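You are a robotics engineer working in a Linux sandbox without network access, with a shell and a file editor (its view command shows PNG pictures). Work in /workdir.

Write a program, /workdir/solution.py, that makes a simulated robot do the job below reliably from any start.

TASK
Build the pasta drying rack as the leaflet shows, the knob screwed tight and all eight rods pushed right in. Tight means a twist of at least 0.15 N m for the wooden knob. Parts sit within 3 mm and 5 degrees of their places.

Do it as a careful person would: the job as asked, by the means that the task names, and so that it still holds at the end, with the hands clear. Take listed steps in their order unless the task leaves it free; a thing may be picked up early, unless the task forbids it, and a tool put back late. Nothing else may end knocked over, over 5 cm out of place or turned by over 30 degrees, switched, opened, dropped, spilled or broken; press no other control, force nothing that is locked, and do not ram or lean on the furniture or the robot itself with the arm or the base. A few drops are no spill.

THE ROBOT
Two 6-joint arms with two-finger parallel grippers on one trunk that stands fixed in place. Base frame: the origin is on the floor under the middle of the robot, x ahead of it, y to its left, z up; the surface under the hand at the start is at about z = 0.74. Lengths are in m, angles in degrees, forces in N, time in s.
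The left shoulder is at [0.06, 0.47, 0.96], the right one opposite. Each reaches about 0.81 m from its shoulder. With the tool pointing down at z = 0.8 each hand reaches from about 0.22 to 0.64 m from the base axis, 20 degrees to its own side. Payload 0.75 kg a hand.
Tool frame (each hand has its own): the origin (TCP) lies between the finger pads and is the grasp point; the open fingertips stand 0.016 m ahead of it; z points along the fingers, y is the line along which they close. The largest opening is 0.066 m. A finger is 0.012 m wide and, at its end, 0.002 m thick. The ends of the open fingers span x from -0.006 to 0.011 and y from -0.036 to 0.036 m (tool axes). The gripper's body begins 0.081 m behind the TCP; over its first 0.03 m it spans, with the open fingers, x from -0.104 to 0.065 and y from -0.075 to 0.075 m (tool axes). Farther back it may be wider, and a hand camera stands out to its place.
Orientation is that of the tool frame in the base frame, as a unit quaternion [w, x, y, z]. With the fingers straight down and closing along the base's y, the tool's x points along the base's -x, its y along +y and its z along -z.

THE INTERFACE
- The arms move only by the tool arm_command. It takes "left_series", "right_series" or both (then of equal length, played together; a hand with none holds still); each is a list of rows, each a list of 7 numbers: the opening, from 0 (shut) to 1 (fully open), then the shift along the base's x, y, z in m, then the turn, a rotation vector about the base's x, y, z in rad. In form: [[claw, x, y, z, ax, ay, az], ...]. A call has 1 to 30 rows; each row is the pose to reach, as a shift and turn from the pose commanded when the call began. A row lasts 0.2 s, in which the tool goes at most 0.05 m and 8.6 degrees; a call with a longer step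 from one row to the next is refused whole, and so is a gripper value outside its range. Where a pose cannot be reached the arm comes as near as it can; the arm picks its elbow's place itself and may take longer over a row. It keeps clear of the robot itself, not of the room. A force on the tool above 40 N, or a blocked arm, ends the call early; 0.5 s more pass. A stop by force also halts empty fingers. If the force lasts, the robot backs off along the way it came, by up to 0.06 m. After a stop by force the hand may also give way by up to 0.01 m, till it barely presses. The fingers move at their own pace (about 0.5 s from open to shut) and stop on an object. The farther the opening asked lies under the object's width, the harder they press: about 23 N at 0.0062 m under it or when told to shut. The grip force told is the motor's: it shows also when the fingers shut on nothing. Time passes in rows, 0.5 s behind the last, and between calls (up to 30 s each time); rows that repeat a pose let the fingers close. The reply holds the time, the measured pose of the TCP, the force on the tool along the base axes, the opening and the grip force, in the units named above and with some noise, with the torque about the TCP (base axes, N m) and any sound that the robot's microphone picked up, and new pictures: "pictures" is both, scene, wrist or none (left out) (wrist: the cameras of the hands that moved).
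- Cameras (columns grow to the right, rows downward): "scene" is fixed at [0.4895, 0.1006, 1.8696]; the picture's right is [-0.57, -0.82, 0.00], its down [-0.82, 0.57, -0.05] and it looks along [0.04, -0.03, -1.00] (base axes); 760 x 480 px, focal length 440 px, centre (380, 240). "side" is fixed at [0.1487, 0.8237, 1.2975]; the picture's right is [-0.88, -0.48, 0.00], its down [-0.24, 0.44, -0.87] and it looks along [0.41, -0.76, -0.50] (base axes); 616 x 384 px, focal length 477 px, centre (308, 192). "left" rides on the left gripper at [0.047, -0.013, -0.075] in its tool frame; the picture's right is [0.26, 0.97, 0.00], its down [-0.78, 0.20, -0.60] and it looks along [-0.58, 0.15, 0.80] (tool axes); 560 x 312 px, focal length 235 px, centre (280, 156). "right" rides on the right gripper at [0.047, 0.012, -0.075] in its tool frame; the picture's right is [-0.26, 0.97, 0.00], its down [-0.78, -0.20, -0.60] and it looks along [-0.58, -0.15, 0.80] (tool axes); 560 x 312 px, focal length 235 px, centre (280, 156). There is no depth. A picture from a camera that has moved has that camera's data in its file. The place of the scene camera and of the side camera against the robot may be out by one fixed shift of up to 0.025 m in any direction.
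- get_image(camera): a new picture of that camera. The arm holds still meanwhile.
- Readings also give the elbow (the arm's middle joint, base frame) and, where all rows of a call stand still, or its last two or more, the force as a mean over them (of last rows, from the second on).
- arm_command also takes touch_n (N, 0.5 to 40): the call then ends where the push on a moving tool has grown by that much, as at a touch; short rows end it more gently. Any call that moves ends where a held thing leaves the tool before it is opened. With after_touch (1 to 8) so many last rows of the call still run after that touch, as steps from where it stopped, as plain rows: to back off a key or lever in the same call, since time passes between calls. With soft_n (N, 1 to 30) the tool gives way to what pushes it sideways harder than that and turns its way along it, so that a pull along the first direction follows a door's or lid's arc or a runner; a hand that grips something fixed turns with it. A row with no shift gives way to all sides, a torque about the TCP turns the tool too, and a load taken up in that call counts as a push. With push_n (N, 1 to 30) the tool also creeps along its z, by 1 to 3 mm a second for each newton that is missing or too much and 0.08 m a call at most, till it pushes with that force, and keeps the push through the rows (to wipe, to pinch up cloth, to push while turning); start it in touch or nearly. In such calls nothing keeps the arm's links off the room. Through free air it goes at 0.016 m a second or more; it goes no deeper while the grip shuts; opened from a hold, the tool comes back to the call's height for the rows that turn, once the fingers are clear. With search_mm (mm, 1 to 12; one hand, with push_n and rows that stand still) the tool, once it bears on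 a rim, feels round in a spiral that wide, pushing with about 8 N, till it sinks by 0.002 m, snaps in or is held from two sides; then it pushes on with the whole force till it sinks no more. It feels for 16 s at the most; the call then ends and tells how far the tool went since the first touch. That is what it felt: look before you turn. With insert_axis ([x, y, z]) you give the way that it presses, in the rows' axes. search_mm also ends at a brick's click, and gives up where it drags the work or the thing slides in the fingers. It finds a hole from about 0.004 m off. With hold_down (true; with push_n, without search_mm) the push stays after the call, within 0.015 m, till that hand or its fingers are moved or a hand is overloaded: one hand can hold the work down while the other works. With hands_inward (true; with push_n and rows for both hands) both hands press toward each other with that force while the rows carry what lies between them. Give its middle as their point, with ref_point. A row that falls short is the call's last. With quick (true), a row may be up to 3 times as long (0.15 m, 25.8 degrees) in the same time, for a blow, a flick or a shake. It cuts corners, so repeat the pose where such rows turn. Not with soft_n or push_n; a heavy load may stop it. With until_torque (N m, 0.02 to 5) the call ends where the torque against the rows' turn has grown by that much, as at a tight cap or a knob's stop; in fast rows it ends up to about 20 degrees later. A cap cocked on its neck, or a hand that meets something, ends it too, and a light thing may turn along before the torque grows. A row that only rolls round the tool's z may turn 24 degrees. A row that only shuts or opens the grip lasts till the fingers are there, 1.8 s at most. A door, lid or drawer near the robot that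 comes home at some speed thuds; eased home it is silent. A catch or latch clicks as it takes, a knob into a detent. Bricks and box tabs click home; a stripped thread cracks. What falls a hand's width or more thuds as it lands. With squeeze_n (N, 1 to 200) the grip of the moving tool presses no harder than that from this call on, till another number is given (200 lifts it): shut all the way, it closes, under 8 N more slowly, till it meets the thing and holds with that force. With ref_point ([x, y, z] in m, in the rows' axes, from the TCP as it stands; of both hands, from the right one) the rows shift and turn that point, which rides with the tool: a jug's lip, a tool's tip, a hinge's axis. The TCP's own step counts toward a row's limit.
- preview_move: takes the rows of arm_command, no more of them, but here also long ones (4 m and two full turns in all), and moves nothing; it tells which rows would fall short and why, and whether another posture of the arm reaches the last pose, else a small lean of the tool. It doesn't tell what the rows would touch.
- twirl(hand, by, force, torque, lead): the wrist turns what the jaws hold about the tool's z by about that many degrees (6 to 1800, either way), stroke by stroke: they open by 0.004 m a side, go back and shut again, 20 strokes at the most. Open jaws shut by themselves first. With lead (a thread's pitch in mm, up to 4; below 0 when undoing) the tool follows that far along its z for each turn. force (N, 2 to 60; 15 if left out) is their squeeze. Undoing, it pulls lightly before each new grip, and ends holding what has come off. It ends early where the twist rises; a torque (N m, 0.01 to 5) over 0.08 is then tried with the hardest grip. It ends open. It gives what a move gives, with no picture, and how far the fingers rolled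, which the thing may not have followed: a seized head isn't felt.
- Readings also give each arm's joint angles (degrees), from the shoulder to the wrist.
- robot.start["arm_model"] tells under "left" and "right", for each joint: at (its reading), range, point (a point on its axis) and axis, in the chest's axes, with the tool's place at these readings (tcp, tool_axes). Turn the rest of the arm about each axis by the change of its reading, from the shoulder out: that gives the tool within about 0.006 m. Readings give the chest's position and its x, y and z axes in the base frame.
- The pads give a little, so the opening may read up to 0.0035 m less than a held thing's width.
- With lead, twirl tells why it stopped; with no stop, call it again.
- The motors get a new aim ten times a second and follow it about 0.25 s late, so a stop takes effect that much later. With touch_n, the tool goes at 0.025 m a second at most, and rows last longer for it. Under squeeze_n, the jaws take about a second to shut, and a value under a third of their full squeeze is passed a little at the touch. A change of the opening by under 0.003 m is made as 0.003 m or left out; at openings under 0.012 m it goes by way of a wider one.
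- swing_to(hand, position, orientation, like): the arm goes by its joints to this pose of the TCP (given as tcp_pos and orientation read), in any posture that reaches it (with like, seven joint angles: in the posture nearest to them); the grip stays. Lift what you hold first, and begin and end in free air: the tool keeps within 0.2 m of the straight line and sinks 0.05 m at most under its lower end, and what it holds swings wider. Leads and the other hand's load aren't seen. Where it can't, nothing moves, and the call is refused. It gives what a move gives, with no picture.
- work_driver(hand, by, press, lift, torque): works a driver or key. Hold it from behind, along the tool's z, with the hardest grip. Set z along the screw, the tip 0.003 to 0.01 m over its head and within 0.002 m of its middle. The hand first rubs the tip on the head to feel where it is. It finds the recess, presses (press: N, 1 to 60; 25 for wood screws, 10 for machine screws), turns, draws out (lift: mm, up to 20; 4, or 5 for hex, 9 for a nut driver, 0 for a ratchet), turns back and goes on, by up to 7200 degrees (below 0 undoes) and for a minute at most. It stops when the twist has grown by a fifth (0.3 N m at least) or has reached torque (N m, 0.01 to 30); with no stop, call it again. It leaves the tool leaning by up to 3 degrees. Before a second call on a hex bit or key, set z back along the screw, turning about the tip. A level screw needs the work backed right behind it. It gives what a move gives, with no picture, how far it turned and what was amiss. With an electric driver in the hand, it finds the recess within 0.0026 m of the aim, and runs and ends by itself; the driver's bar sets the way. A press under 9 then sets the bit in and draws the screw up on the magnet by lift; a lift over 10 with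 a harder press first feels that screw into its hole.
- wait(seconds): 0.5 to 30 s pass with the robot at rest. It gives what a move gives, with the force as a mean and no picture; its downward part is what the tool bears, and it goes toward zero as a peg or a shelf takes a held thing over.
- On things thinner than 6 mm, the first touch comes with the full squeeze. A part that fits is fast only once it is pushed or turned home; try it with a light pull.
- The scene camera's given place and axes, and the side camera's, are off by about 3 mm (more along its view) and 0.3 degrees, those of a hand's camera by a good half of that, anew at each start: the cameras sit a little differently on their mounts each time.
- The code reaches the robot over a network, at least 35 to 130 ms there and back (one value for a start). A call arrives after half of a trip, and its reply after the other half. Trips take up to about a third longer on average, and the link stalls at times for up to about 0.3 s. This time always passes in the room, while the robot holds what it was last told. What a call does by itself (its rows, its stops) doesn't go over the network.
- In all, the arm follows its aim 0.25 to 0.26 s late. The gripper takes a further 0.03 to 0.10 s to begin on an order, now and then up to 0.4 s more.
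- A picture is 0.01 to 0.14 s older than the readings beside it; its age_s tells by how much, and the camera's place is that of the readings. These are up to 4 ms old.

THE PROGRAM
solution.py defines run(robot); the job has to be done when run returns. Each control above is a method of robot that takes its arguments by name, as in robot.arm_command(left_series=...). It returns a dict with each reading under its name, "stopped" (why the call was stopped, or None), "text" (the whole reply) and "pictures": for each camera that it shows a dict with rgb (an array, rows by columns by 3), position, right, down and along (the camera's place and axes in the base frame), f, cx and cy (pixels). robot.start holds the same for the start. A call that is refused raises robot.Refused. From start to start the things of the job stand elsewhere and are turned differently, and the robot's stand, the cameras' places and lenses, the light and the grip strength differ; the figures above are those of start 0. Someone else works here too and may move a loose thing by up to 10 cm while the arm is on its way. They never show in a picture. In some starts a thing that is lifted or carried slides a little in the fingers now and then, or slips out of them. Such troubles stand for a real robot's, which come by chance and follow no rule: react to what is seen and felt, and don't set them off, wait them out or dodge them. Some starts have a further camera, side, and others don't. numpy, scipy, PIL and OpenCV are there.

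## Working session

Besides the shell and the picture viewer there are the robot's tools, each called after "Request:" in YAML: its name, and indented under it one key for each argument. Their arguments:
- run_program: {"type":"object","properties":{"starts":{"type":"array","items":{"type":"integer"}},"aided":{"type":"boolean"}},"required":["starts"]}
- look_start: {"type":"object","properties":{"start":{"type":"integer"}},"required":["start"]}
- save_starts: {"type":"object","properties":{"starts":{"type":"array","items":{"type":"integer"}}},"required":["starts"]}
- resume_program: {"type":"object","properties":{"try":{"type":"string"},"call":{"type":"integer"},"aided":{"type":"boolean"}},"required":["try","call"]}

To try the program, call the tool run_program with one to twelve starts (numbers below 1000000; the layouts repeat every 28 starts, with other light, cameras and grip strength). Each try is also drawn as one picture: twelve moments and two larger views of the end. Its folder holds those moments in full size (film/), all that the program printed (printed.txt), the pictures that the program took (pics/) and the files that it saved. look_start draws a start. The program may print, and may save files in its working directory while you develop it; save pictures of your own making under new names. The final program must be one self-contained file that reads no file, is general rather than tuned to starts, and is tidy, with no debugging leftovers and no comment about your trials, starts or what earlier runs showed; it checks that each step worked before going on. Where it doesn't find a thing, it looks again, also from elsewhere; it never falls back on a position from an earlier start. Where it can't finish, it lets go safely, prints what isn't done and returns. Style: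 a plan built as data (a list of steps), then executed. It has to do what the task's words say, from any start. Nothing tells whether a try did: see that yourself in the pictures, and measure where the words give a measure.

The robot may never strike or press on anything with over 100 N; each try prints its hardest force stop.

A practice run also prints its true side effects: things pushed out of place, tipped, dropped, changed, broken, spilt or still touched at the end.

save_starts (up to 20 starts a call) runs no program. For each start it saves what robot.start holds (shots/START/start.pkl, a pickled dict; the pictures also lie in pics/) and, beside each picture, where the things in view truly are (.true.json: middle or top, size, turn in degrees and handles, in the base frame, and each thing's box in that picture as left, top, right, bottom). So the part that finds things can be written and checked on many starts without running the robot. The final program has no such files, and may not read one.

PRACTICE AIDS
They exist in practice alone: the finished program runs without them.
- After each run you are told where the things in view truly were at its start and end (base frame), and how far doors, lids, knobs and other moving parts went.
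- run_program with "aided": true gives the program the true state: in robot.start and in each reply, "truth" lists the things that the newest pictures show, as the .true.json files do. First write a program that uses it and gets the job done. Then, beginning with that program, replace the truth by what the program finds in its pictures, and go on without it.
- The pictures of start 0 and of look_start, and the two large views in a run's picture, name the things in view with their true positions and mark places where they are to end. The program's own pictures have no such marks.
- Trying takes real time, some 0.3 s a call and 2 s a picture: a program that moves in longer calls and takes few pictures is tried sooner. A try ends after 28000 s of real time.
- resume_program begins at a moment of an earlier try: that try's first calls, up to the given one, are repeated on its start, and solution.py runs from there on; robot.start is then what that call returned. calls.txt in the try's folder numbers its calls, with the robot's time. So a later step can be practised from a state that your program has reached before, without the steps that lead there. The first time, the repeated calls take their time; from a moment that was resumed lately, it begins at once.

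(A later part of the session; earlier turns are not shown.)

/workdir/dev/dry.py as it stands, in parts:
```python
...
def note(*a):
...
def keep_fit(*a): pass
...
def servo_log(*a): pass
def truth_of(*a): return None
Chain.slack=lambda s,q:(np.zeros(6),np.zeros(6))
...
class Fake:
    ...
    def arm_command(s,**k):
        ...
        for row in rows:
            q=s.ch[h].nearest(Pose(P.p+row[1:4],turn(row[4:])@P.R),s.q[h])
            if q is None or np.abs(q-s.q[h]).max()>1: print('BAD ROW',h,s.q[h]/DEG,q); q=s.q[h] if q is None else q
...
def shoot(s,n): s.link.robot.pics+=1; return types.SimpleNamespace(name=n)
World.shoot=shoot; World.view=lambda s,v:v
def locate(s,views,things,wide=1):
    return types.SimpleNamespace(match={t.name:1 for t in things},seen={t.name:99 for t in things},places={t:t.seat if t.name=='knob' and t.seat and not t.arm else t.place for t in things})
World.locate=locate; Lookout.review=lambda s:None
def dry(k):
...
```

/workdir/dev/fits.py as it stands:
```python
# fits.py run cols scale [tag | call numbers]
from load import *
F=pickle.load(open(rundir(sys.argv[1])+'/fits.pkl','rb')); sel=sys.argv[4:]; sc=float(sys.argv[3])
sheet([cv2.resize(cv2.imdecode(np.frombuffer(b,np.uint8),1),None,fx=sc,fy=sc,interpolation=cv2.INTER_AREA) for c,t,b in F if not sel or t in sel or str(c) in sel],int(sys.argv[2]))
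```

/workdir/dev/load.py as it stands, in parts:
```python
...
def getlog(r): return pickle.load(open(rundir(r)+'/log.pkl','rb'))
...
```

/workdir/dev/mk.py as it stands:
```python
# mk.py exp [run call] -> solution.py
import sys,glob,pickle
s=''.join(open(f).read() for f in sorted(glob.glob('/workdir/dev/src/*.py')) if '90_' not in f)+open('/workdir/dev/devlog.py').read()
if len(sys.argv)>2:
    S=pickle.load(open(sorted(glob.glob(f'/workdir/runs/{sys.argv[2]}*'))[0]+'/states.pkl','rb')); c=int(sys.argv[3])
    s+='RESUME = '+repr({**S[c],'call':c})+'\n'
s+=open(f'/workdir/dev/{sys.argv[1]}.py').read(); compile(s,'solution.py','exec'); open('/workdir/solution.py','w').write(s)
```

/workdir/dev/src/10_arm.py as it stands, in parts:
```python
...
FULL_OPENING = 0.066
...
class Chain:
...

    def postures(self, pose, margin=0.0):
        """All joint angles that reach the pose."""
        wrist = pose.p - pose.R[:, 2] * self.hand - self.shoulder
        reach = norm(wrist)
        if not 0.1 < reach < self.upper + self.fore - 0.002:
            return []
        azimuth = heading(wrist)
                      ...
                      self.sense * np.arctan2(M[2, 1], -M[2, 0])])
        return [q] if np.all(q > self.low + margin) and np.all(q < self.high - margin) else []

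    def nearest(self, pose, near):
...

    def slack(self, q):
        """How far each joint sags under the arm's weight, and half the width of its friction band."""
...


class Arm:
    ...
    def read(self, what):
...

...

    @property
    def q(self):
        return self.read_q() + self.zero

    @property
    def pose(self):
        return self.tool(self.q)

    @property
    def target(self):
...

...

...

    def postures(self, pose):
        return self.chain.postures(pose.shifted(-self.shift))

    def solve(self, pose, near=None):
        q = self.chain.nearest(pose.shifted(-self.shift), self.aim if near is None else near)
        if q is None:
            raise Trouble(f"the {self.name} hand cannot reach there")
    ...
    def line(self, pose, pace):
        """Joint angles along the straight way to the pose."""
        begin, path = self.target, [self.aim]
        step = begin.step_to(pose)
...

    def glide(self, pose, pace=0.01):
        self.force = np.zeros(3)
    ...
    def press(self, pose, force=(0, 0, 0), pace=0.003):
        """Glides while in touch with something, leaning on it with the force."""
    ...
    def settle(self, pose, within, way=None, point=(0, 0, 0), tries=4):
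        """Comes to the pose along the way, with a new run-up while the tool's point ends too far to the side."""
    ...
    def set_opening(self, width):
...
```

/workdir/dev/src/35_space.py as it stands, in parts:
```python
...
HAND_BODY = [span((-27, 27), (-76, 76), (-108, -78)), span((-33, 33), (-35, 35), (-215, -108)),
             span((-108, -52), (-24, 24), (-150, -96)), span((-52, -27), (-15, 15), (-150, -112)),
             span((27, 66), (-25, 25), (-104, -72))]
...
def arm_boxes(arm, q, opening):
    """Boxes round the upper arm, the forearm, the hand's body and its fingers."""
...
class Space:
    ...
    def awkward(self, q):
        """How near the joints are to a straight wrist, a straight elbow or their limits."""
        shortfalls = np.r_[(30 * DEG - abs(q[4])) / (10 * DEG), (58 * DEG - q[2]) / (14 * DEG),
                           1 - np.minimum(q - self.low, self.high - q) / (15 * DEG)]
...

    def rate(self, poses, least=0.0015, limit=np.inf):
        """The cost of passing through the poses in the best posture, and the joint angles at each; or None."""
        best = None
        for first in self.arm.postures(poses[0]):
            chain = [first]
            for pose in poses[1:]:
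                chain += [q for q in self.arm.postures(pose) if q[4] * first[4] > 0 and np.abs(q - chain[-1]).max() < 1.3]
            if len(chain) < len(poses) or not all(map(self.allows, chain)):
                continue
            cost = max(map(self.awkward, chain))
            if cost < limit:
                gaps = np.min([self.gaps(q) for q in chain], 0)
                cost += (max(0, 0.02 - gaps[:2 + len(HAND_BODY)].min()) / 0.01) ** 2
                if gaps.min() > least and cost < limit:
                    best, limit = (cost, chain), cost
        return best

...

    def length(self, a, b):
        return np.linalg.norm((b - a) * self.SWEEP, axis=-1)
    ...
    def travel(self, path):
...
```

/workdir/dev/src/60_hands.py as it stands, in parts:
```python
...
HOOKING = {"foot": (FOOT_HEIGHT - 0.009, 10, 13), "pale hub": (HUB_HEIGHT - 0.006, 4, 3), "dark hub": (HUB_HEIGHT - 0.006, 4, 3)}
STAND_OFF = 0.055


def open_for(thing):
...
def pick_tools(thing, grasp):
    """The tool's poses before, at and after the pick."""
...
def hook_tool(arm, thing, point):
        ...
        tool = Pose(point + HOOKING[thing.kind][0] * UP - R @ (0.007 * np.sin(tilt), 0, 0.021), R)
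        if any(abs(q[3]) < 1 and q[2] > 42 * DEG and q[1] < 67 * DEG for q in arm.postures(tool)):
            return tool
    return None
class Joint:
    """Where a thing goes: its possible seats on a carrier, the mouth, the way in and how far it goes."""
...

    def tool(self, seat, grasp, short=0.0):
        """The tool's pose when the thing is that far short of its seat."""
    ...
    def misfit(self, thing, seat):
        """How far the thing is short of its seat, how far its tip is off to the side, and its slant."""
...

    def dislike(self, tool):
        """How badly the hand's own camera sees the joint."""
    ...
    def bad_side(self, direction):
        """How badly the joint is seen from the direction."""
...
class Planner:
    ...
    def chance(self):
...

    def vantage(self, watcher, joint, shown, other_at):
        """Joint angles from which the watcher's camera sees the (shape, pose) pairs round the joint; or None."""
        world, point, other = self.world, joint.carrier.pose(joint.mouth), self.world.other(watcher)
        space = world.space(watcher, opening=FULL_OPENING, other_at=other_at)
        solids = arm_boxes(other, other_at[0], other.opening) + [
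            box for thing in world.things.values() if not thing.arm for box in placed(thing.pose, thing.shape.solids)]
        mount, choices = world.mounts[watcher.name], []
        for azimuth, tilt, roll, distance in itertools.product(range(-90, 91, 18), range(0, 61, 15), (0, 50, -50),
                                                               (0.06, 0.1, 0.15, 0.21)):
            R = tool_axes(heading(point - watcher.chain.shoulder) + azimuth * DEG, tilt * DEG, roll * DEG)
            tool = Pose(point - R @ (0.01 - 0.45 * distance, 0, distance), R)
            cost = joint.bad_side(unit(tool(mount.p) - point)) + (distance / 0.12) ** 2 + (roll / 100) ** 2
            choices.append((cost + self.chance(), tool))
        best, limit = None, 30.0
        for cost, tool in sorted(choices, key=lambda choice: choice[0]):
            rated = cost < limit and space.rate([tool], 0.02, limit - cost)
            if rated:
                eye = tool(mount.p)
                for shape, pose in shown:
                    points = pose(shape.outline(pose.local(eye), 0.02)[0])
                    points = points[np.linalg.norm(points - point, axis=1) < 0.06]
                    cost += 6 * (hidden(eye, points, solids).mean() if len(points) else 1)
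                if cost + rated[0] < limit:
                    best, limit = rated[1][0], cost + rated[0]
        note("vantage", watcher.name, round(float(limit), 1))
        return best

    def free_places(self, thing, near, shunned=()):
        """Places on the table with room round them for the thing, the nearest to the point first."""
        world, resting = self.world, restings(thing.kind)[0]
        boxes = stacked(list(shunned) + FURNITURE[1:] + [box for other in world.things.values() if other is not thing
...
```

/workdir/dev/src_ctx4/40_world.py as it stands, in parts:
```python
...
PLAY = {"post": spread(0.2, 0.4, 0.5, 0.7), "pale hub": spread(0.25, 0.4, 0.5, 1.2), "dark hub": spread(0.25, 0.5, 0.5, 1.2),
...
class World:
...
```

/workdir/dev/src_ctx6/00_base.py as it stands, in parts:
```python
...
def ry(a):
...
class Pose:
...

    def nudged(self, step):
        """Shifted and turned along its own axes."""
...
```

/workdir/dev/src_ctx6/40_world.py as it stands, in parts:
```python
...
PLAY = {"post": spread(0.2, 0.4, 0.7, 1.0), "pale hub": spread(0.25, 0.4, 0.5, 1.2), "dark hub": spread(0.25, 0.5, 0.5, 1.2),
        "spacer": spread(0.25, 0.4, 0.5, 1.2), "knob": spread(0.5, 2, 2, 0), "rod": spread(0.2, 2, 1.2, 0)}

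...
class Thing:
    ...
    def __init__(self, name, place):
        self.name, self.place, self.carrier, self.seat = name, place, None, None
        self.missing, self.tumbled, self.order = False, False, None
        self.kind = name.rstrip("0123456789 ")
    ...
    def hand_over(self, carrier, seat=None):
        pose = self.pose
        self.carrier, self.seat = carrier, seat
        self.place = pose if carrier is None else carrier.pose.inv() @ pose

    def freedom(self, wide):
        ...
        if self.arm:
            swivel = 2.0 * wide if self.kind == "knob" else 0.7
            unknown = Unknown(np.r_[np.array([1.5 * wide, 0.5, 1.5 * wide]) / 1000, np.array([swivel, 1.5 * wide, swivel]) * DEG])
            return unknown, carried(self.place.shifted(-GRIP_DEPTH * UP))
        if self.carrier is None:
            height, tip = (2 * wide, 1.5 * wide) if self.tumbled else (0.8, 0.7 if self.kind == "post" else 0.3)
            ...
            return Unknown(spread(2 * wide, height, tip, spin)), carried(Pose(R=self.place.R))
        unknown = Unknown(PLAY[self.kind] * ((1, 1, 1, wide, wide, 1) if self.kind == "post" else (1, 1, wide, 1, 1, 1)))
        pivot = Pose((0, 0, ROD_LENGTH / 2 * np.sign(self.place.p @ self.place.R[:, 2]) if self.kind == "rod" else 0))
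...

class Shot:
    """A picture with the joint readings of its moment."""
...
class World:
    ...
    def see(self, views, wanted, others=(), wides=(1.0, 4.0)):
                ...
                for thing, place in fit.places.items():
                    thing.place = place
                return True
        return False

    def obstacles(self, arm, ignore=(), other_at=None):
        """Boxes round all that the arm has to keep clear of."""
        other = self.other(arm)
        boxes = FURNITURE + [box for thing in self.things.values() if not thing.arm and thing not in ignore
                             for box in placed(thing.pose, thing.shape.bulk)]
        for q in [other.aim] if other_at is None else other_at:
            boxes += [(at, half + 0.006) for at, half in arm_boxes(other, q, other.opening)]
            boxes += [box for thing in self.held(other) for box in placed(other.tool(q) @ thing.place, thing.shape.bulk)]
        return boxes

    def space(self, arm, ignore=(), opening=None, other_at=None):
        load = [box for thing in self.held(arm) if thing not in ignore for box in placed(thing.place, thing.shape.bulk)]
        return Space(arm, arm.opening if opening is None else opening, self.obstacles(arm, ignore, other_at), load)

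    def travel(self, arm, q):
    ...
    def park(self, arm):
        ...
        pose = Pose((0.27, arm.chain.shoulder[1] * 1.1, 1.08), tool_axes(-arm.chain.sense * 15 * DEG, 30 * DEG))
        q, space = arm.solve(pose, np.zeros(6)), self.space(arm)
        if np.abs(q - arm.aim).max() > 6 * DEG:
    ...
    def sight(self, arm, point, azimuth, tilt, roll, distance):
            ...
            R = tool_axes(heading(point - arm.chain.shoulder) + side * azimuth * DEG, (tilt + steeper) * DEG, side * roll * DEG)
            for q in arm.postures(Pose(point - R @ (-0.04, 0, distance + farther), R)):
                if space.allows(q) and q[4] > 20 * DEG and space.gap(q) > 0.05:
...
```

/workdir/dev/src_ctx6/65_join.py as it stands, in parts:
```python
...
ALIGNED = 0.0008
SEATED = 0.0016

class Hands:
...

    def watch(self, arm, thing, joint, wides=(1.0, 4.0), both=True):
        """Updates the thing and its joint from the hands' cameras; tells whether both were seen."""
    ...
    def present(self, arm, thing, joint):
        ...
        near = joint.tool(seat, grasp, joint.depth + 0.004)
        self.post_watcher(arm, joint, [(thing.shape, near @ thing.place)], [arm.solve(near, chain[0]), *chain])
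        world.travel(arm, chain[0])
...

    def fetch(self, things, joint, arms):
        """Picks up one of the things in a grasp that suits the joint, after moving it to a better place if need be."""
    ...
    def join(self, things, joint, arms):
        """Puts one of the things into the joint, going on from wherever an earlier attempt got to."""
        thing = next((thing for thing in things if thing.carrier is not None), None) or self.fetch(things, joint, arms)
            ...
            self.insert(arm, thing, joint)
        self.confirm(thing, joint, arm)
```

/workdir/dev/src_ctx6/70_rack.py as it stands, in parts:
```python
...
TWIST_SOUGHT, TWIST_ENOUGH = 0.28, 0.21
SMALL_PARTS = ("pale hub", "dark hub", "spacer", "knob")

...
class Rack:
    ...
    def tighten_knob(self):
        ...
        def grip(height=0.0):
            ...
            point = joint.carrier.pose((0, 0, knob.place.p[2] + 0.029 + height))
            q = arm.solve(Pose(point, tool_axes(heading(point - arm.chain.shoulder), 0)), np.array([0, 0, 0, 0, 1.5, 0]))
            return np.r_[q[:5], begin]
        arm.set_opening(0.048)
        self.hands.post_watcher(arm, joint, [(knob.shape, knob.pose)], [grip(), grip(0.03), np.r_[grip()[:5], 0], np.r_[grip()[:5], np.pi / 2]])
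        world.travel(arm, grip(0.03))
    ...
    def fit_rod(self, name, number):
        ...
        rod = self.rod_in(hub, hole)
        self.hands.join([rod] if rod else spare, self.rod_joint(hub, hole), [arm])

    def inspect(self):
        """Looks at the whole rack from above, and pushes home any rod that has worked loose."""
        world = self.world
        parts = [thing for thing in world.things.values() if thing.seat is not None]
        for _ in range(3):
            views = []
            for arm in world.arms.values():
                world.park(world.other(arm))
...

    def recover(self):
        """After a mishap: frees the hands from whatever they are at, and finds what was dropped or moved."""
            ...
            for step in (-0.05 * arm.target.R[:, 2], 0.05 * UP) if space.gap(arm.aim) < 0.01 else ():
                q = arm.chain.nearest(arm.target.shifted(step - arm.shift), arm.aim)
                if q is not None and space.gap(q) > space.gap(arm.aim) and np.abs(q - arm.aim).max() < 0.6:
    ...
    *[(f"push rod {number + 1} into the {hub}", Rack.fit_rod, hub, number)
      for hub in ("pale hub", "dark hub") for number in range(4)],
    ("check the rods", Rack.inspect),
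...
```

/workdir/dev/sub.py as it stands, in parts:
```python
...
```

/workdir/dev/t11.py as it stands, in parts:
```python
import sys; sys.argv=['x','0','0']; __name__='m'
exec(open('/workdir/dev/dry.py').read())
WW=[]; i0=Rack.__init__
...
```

```bash
cd /workdir/dev; cat > e_3.py <<'E'
from sub import *
# ---- one posture per pose
sub('10_','''    def postures(self, pose, margin=0.0):
        """All joint angles that reach the pose."""''','''    def posture(self, pose):
        """The joint angles that reach the pose with the elbow up and the wrist bent forward; or None."""''')
sub('10_','''self.upper + self.fore - 0.002:
            return []''','''self.upper + self.fore - 0.002:
            return None''')
cut('10_','''        return [q] if np.all(q > self.low + margin)''','''    def slack(self''','''        return q if np.all(q > self.low) and np.all(q < self.high) else None

''')
cut('10_','''    def postures(self, pose):
        return self.chain.postures''','''        if q is None:''','''    def posture(self, pose):
        return self.chain.posture(pose.shifted(-self.shift))

    def solve(self, pose):
        q = self.posture(pose)
''')
cut('10_','''        begin, path = self.target, [self.aim]''','''    def glide(''','''        begin = self.target
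        step = begin.step_to(pose)
        count = int(max(norm(step[:3]) / pace, norm(step[3:]) / (pace * 5))) + 1
        path = [self.solve(begin.towards(pose, (i + 1) / count)) for i in range(count)]
        if np.abs(np.diff([self.aim] + path, axis=0)).max() > 45 * DEG:
            raise Trouble(f"the {self.name} arm cannot go straight there")
        return path

''')
cut('35_','''    def rate(self''','''    def length(''','''    def rate(self, poses, least=0.0015, limit=np.inf):
        """The cost of passing through the poses, and the joint angles at each; or None."""
        chain = list(itertools.takewhile(self.allows, map(self.arm.posture, poses)))
        if len(chain) < len(poses) or np.abs(np.diff(chain, axis=0)).max(initial=0) > 1.3:
            return None
        cost = max(map(self.awkward, chain))
        if cost >= limit:
            return None
        gaps = np.min([self.gaps(q) for q in chain], 0)
        cost += (max(0, 0.02 - gaps[:2 + len(HAND_BODY)].min()) / 0.01) ** 2
        return (cost, chain) if gaps.min() > least and cost < limit else None

    def allows(self, q):
        return q is not None and bool(np.all(q > self.low) and np.all(q < self.high))

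''')
sub('35_','30 * DEG - abs(q[4])','30 * DEG - q[4]')
sub('40_','arm.solve(pose, np.zeros(6))','arm.solve(pose)')
cut('40_','''            for q in arm.postures(Pose(point - R''','''        return None''','''            q = arm.posture(Pose(point - R @ (-0.04, 0, distance + farther), R))
            if space.allows(q) and q[4] > 20 * DEG and space.gap(q) > 0.05:
                self.travel(arm, q)
                return self.shoot(arm.name)
''')
sub('60_','''        if any(abs(q[3]) < 1 and q[2] > 42 * DEG and q[1] < 67 * DEG for q in arm.postures(tool)):
''','''        q = arm.posture(tool)
        if q is not None and abs(q[3]) < 1 and q[2] > 42 * DEG and q[1] < 67 * DEG:
''')
sub('65_','arm.solve(near, chain[0])','arm.solve(near)')
sub('70_',''', 0)), np.array([0, 0, 0, 0, 1.5, 0]))''',''', 0)))''')
sub('70_','''arm.chain.nearest(arm.target.shifted(step - arm.shift), arm.aim)''','''arm.posture(arm.target.shifted(step))''')

# ---- rods: freedom, gauge
sub('40_','''"knob": spread(0.5, 2, 2, 0), "rod": spread(0.2, 2, 1.2, 0)}''','''"knob": spread(0.5, 2, 2, 0)}
DROOP = 2.3 * DEG''')
sub('40_','''self.missing, self.tumbled, self.order = False, False, None''','''self.missing, self.tumbled, self.entered, self.order = False, False, False, None''')
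sub('40_','''        self.carrier, self.seat = carrier, seat
''','''        self.carrier, self.seat, self.entered = carrier, seat, False
''')
cut('40_','''            swivel = 2.0 * wide''','''            return unknown, carried(self.place.shifted''','''            swivel = 2.0 * wide if self.kind == "knob" else 0.7
            slide = 0.05 if self.entered else 1.5 * wide
            unknown = Unknown(np.r_[np.array([slide, 0.5, slide]) / 1000, np.array([swivel, 1.5 * wide, swivel]) * DEG])
''')
cut('40_','''        unknown = Unknown(PLAY[self.kind]''','''class Shot:''','''        if self.kind == "rod":
            out, down = unit(self.seat.p * (1, 1, 0)), -np.sign(self.carrier.pose.R[2, 2]) * UP
            tip = Pose(self.seat.p - out * ROD_LENGTH / 2, np.c_[down, np.cross(out, down), out])
            unknown = Unknown(np.r_[np.array([0.3, 0.2, 2 * wide]) / 1000, np.array([1.5, 0.7, 0]) * DEG])
            change, resting = carried(tip.inv() @ self.seat), tip @ Pose(R=ry(DROOP)) @ tip.inv() @ self.seat
        else:
            unknown = Unknown(PLAY[self.kind] * ((1, 1, 1, wide, wide, 1) if self.kind == "post" else (1, 1, wide, 1, 1, 1)))
            change, resting = np.eye(6), self.seat
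        unknown.expected = np.linalg.solve(change, self.place.step_to(resting))
        return unknown, change


''')
sub('40_','''                    thing.place = place
                return True
        return False
''','''                    thing.place = place
                for view, (_, camera, _) in zip(views, fit.sightings):
                    view.camera = camera.pose()
                return True
        return False

    def gauge(self, views, rod):
        """Updates a rod in its hub from views of the rack; tells whether they show how far it stands out."""
        unknown, change = rod.freedom(3)
        guess = Guess(rod.place, None, Guess(rod.carrier.pose), [(unknown, change)])
        fit = Fit([self.sighting(view, Guess(view.camera), {rod: guess}) for view in views]).search()
        note("gauge", rod.name, round(fit.match.get(rod.name, 0), 2), round(np.sqrt(unknown.doubt[2, 2]) * 1e3, 2), round(norm(guess.relative().p[:2]) * 1e3, 1))
        keep_fit(fit, "gauge")
        if fit.match.get(rod.name, 0) < 0.5:
            return False
        rod.place = guess.relative()
        return unknown.doubt[2, 2] < 0.00065 ** 2
''')

# ---- joints
sub('60_','''STAND_OFF = 0.055
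''','''STAND_OFF = 0.055
POST_LEAN = 1.9 * DEG
''')
sub('60_','''    def dislike(self, tool):''','''    def course(self, lift=0.0):
        """The joint as it lies under the push: a level push leans the post as far as its socket lets it."""
        if not self.level:
            return self
        hub, post, way = self.carrier.pose, self.carrier.carrier.pose, unit(self.inward * (1, 1, 0))
        corner = np.abs(way @ post.R[:, :2]).sum()
        lean = (corner * POST_LEAN - way @ post.R[:, 2]) * np.cross(UP, way)
        leaned = hub.swung(post.p + corner * POST_HALF * way, lean).shifted(lift * UP)
        give = (leaned(self.mouth) - hub(self.mouth)) @ way
        return Joint(Thing(self.carrier.name, leaned), self.seats, self.mouth - give * self.way, self.way, self.depth + give)

    def dislike(self, tool):''')
sub('00_','''    def nudged(self, step):''','''    def swung(self, pivot, vector):
        """Turned about the pivot by the rotation vector."""
        return Pose(pivot + turn(vector) @ (self.p - pivot), turn(vector) @ self.R)

    def nudged(self, step):''')
cut('60_','''    def vantage(self''','''    def free_places(''','''    def vantage(self, watcher, joint, shown, other_at):
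        """Joint angles from which the watcher's camera sees each (shape, pose, spot) round that spot; or None."""
        world, point, other = self.world, np.mean([spot for *_, spot in shown], 0), self.world.other(watcher)
        space, view = world.space(watcher, opening=FULL_OPENING, other_at=other_at), world.look(watcher.name)
        solids = arm_boxes(other, other_at[0], other.opening) + [
            box for thing in world.things.values() if not thing.arm for box in placed(thing.pose, thing.shape.solids)]
        mount, choices = world.mounts[watcher.name], []
        for azimuth, tilt, roll, distance in itertools.product(range(-90, 91, 18), range(0, 61, 15), (0, 50, -50),
                                                               (0.06, 0.1, 0.15, 0.21)):
            R = tool_axes(heading(point - watcher.chain.shoulder) + azimuth * DEG, tilt * DEG, roll * DEG)
            tool = Pose(point - R @ (0.01 - 0.45 * distance, 0, distance), R)
            cost = joint.bad_side(unit(tool(mount.p) - point)) + (distance / 0.12) ** 2 + (roll / 100) ** 2
            cost += sum(8 * (not view.shows(view.project(spot, tool @ mount))) for *_, spot in shown)
            choices.append((cost + self.chance(), tool))
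        best, limit = None, 30.0
        for cost, tool in sorted(choices, key=lambda choice: choice[0]):
            rated = cost < limit and space.rate([tool], 0.02, limit - cost)
            if rated:
                eye = tool @ mount
                for shape, pose, spot in shown:
                    points = pose(shape.outline(pose.local(eye.p), 0.02)[0])
                    points = points[np.linalg.norm(points - spot, axis=1) < 0.05]
                    lost = hidden(eye.p, points, solids) | ~view.shows(view.project(points, eye))
                    cost += 6 * (lost.mean() if len(points) else 1)
                if cost + rated[0] < limit:
                    best, limit = rated[1][0], cost + rated[0]
        note("vantage", watcher.name, round(float(limit), 1))
        return best

''')

cut('65_','''    def watch(self''','''    def fetch(''','''    def watch(self, arm, thing, joint, wides=(1.0, 4.0)):
        """Updates the thing and its joint from both hands' cameras; gives the views if both were seen."""
        world = self.world
        for _ in range(2):
            views = [world.look(each.name) for each in (arm, world.other(arm))]
            if world.see(views, [thing, joint.witnesses[0]], joint.witnesses[1:], wides):
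                return views
        return []

    def post_watcher(self, arm, joint, shown, other_at):
        """Sends the other hand to where it sees the joint and the (shape, pose, spot) while the arm takes these postures."""
        world, watcher, witness = self.world, self.world.other(arm), joint.witnesses[0]
        watcher.set_opening(FULL_OPENING)
        q = self.planner.vantage(watcher, joint, [shown, (witness.shape, witness.pose, joint.opening)], other_at + [arm.aim])
        world.park(watcher) if q is None else world.travel(watcher, q)

    def present(self, arm, thing, joint):
        """Brings the held thing near its joint, and the other hand to watch; gives its seat."""
        world, grasp = self.world, thing.place.inv()
        seated = self.planner.seat(world.space(arm, [thing], open_for(thing), other_at=[]), joint, grasp, least=-0.003)
        if not seated:
            self.put_down(arm, thing, thing.pose.p)
            raise Trouble(f"the {thing.name} has to be held in another way")
        _, seat, chain = seated
        near = joint.tool(seat, grasp, joint.depth + 0.004)
        self.post_watcher(arm, joint, (thing.shape, near @ thing.place, joint.opening), [arm.solve(near), *chain])
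        world.travel(arm, chain[0])
        return seat

    def align(self, arm, thing, joint, seat, lift):
        """Brings the held thing's tip to just before the mouth; gives the joint as it will lie under the push."""
        for look in range(4):
            if not self.watch(arm, thing, joint, (1, 4, 9)):
                raise Trouble(f"the {thing.name} and its place are not both to be seen")
            course = joint.course(lift)
            short, aside, slant = course.misfit(thing, seat)
            note("misfit", round((short - course.depth) * 1e3, 1), round(aside * 1e3, 1), round(slant / DEG, 1))
            if short < course.depth + 0.008 and aside < ALIGNED * (1 + look / 4) and slant < 1.2 * DEG:
                break
            gap = 0.004 if aside < 0.009 and slant < 6 * DEG else 0.02
            arm.settle(course.tool(seat, thing.place.inv(), course.depth + gap), ALIGNED, course.inward, thing.place(joint.tip(seat)), 3)
        return course

    def lower(self, arm, thing, joint, seat):
        """Lowers the thing a little way in, feeling round if it bears on the rim; tells whether it went in."""
        reach = min(joint.depth, 0.008)
        aim = joint.tool(seat, thing.place.inv(), joint.depth - reach)
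        arm.press(aim, pace=0.002)
        for step in range(1, 7):
            short, aside, slant = joint.misfit(thing, seat)
            note("enter", step, True, round((short - joint.depth) * 1e3, 1), round(aside * 1e3, 1), round(slant / DEG, 1), truth_of(self.world, thing.name))
            if short < joint.depth - reach / 2 and aside < 0.004:
                return True
            if aside > 0.003:
                break
            side = 0.001 * (step > 1) * rz(step * 2.4)[:, 0]
            arm.press(aim.swung(joint.opening, (2, -2, 0)[step % 3] * DEG * UP).shifted(side), -3 * UP, 0.002)
        return False

    def press_down(self, arm, thing, joint, seat):
        """Pushes the entered thing down to the end of its way."""
        home = joint.tool(seat, thing.place.inv())
        arm.press(home)
        for force, twist in ((5, 0), (9, 1.5), (13, -1.5)):
            arm.press(home.swung(joint.opening, twist * DEG * UP), -force * UP)
            note("pushed", force, np.array(joint.misfit(thing, seat)) * (1e3, 1e3, 1 / DEG), truth_of(self.world, thing.name))
            if joint.misfit(thing, seat)[0] < SEATED or thing.kind == "knob":
                break
        arm.press(arm.pose)

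    def feed(self, arm, rod, joint, seat, course):
        """Pushes the rod's tip past the mouth, never so far that the foot tips much; tells whether it went in."""
        rod.entered, short, aside = True, joint.depth - 0.005, np.zeros(3)
        for step in range(3):
            arm.press(course.tool(seat, rod.place.inv(), short).shifted(aside), pace=0.002)
            if not self.watch(arm, rod, joint, (2.0, 4.0)):
                break
            miss = rod.pose(joint.tip(seat)) - joint.opening
            note("enter", step, True, round(-miss @ joint.inward * 1e3, 1), round(norm(np.cross(miss, joint.inward)) * 1e3, 1), round(miss[2] * 1e3, 1), round(joint.beyond(course) * 1e3, 1), truth_of(self.world, rod.name), truth_of(self.world, "post"))
            if norm(np.cross(miss, joint.inward)) > 0.003:
                break
            if miss @ joint.inward > 0.0035:
                return True
            aside = aside - miss + joint.inward * (miss @ joint.inward)
            short -= np.clip(0.004 - joint.beyond(course), 0, 0.004)
        return False

    def push_in(self, arm, rod, joint, seat, course, upright):
        """Pushes the entered rod to the bottom of its hole, then lets the post come back to the hub's upright pose."""
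        rod.entered, beyond, across = True, 0.002, np.cross(UP, course.inward)
        for pitch in (0, 1.5, -1.5, 0):
            arm.press(course.tool(seat, rod.place.inv(), -beyond).swung(course.opening, pitch * DEG * across), pace=0.002)
            self.watch(arm, rod, joint, (2.0, 4.0))
            note("pushed", np.array(joint.misfit(rod, seat)) * (1e3, 1e3, 1 / DEG), round(joint.beyond(course) * 1e3, 1), truth_of(self.world, rod.name), truth_of(self.world, "post"))
            if joint.misfit(rod, seat)[0] < 0.0008 and joint.beyond(course) > -0.001:
                break
            beyond += np.clip(0.002 - joint.beyond(course), 0, 0.004)
        hub = upright.towards(course.carrier.pose, 0.45)
        arm.press((hub @ seat @ rod.place.inv()).swung(hub(joint.mouth), -DEG * across), pace=0.0015)

    def release(self, arm, thing, joint, seat):
        """Lets go of the joined thing; from a rod the hand draws back to where its camera sees both ends."""
        self.let_go(arm, thing, joint.carrier, seat)
        thing.place = seat
        outward = arm.target.shifted(-0.04 * joint.inward)
        if joint.level and self.world.space(arm).rate([outward], 0.008):
            arm.glide(outward)

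    def insert(self, arm, thing, joint):
        seat = self.present(arm, thing, joint)
        for lift in (0.0005, 0.0015, -0.0005, 0.0005):
            course, upright = self.align(arm, thing, joint, seat, lift), joint.carrier.pose
            inside = False
            with contextlib.suppress(Trouble):
                inside = self.feed(arm, thing, joint, seat, course) if joint.level else self.lower(arm, thing, joint, seat)
                if inside:
                    self.push_in(arm, thing, joint, seat, course, upright) if joint.level else self.press_down(arm, thing, joint, seat)
            if inside or not self.holds(arm, thing):
                return self.release(arm, thing, joint, seat)
            arm.press(arm.target.shifted((course.misfit(thing, seat)[0] - course.depth - 0.018) * course.inward))
            thing.entered = False
        raise Trouble(f"the {thing.name} does not go in")

    def measure(self, thing, joint, arm):
        """Looks at a joined thing from where the hands are, and from elsewhere if need be; tells whether it is there, and clearly so."""
        world, views = self.world, []
        for watcher in [None] + sorted(world.arms.values(), key=lambda each: norm(each.chain.shoulder - thing.pose.p)):
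            if watcher:
                arm = world.other(watcher)
                world.park(arm)
                spot = thing.pose.p - joint.inward * ROD_LENGTH / 2 if joint.level else joint.opening
                self.post_watcher(arm, joint, (thing.shape, thing.pose, spot), [arm.aim])
            new = [world.look(each.name) for each in ([watcher] if watcher else [arm, world.other(arm)])]
            if world.see(views + new, [thing, joint.witnesses[0]], joint.witnesses[1:], (2.0, 6.0)):
                views += new
                if not joint.level or world.gauge(views, thing):
                    return True, True
        return bool(views), False

    def reseat(self, thing, joint):
        """Takes hold of a joined thing again and pushes it home."""
        choice = self.planner.grasp(thing, None, self.world.arms.values())
        if not choice:
            raise Trouble(f"the {thing.name} cannot be reached to push it home")
        (_, arm, grasp), seat = choice, thing.seat
        chain = self.world.space(arm, [thing], open_for(thing), other_at=[]).rate(pick_tools(thing, grasp))[1]
        self.post_watcher(arm, joint, (thing.shape, thing.pose, joint.opening), chain[::-1])
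        self.take(arm, thing, grasp)
        try:
            self.push_in(arm, thing, joint, seat, joint.course(), joint.carrier.pose) if joint.level else self.press_down(arm, thing, joint, seat)
        finally:
            self.release(arm, thing, joint, seat)
        return arm

    def confirm(self, thing, joint, arm):
        """Makes sure that the joined thing is there and home; tells whether it had to be pushed again."""
        for pushes in range(3):
            there, clear = self.measure(thing, joint, arm)
            if not there:
                thing.hand_over(None)
                thing.missing = True
                raise Trouble(f"the {thing.name} is not in its place")
            note("shortfall", thing.name, np.array(joint.misfit(thing, thing.seat)) * (1e3, 1e3, 1 / DEG), clear, truth_of(self.world, thing.name), truth_of(self.world, joint.carrier.name))
            allowed = 0.004 if thing.kind == "knob" else SEATED + 0.0005 * pushes
            if (clear or pushes) and joint.misfit(thing, thing.seat)[0] < allowed:
                return pushes > 0
            arm = self.reseat(thing, joint)
        raise Trouble(f"the {thing.name} does not go right home")

''')
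sub('65_','''        """Puts one of the things into the joint, going on from wherever an earlier attempt got to."""''','''        """Puts one of the things into the joint, or goes on with one that is held or there; tells whether it was touched."""''')
sub('65_','''        self.confirm(thing, joint, arm)
''','''        return self.confirm(thing, joint, arm or self.world.nearest_arm(thing.pose.p)) or bool(arm)
''')
sub('65_','SEATED = 0.0016','SEATED = 0.0015')
sub('60_','''    def tool(self, seat, grasp, short=0.0):''','''    @property
    def opening(self):
        return self.carrier.pose(self.mouth)

    def beyond(self, course):
        """How far the carrier has been pushed past where the course has it."""
        return (self.carrier.pose.p - course.carrier.pose.p) @ course.inward

    def tool(self, seat, grasp, short=0.0):''')
sub('70_','''(knob.shape, knob.pose)]''','''(knob.shape, knob.pose, joint.opening)''')
sub('70_','''self.hands.post_watcher(arm, joint, [(knob''','''self.hands.post_watcher(arm, joint, (knob''')
sub('70_','''        self.hands.join([rod] if rod else spare''','''        return self.hands.join([rod] if rod else spare''')
cut('70_','''    def inspect(self):''','''    def recover(''','''    def inspect(self):
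        """Measures every rod again, until none has had to be touched."""
        for _ in range(3):
            if not any([self.fit_rod(hub, number) for number in (0, 2, 1, 3) for hub in HUBS]):
                break

''')
sub('70_','''SMALL_PARTS = (''','''HUBS = ("pale hub", "dark hub")
SMALL_PARTS = (''')
sub('70_','''      for hub in ("pale hub", "dark hub") for number''','''      for hub in HUBS for number''')
E
python3 e_3.py; sed -i 's/s.ch\[h\].nearest(Pose(P.p+row\[1:4\],turn(row\[4:\])@P.R),s.q\[h\])/s.ch[h].posture(Pose(P.p+row[1:4],turn(row[4:])@P.R))/' dry.py
python3 - <<'E'
s=open('/workdir/dev/dry.py').read()
s=s.replace("World.shoot=shoot; World.view=lambda s,v:v\n","""_V={}; _view=World.view
def fview(s,shot):
    if shot.name not in HANDS: return shot
    if shot.name not in _V:
        v=View(s.link.robot.start['pictures'][shot.name],s.mounts[shot.name]); v.mask_fingers(Pose(),FULL_OPENING); v.name=shot.name; _V[shot.name]=v
    return _V[shot.name]
World.shoot=shoot; World.view=fview; World.gauge=lambda s,v,r:len(v)>2 or len(N)%3>0
Joint.beyond=lambda s,c:0.
""").replace("types.SimpleNamespace(match=","types.SimpleNamespace(sightings=[],match=")
open('/workdir/dev/dry.py','w').write(s)
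E
OMP_NUM_THREADS=1 python3 dry.py 4,13 0 2>&1 | cut -c1-400
```

```text
The rack is built.
4 cpu 36 sim 926 calls 371 pics 222 foot [ 0.32 -0.07] [[]] [] fetch [('dark hub', 5.4)] vant [] set()
The rack is built.
13 cpu 40 sim 983 calls 391 pics 226 foot [0.32 0.11] [[]] ['pale hub'] fetch [('knob', 6.5), ('rod 5', 3.1)] vant [9.3, 7.4] set()
```

```bash
cd /workdir/dev; python3 - <<'E'
from sub import *
sub('65_','.swung(course.opening, pitch * DEG * across)','.swung(course.carrier.pose(joint.mouth), pitch * DEG * across)')
E
cd ..; python3 dev/mk.py full 028_start4 345
```

```text
(no output)
```

Request:
resume_program:
  try: "028_start4"
  call: 345
  aided: true

```text
start 4: the program ran to its end; ended at 1674 s after 510 calls; force stops 0; side effects: none; picture: runs/029_start4/film.png
truly, at the start (base frame, m): marble foot middle [0.531, -0.014, 0.752], turned 7.0 degrees; square post middle [0.638, 0.296, 0.886], turned -91.0 degrees; pale hub middle [0.608, -0.231, 0.753], turned 36.0 degrees; green spacer middle [0.545, -0.327, 0.751], turned -60.0 degrees; dark hub middle [0.671, 0.164, 0.753], turned -64.0 degrees; rod middle [0.463, 0.279, 0.76], turned -92.0 degrees; rod middle [0.462, 0.239, 0.76], turned -92.0 degrees; rod middle [0.46, 0.199, 0.76], turned -92.0 degrees; rod middle [0.458, 0.16, 0.76], turned -92.0 degrees; rod middle [0.411, -0.182, 0.76], turned -85.0 degrees; rod middle [0.415, -0.222, 0.76], turned -85.0 degrees; rod middle [0.418, -0.262, 0.76], turned -85.0 degrees; rod middle [0.421, -0.302, 0.76], turned -85.0 degrees; wooden knob middle [0.515, -0.528, 0.755], turned -64.0 degrees; rod rest middle [0.416, -0.242, 0.749], turned -85.0 degrees; rod rest middle [0.461, 0.219, 0.749], turned -92.0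 degrees
truly, at the end (base frame, m): marble foot middle [0.321, -0.08, 0.752], turned -8.0 degrees; square post middle [0.321, -0.08, 0.88], turned 172.0 degrees; pale hub middle [0.321, -0.08, 0.942], turned 80.0 degrees; green spacer middle [0.321, -0.08, 0.966], turned 170.0 degrees; dark hub middle [0.321, -0.08, 0.99], turned -54.0 degrees; rod middle [0.402, -0.024, 0.986], turned 125.0 degrees; rod middle [0.262, -0.001, 0.986], turned -144.0 degrees; rod middle [0.224, -0.065, 0.938], turned -99.0 degrees; rod middle [0.342, 0.016, 0.938], turned 167.0 degrees; rod middle [0.307, -0.177, 0.938], turned -9.0 degrees; rod middle [0.418, -0.097, 0.938], turned 79.0 degrees; rod middle [0.38, -0.159, 0.986], turned 36.0 degrees; rod middle [0.241, -0.137, 0.988], turned -53.0 degrees; wooden knob middle [0.321, -0.08, 1.018], turned -112.0 degrees
The rack is built.
```

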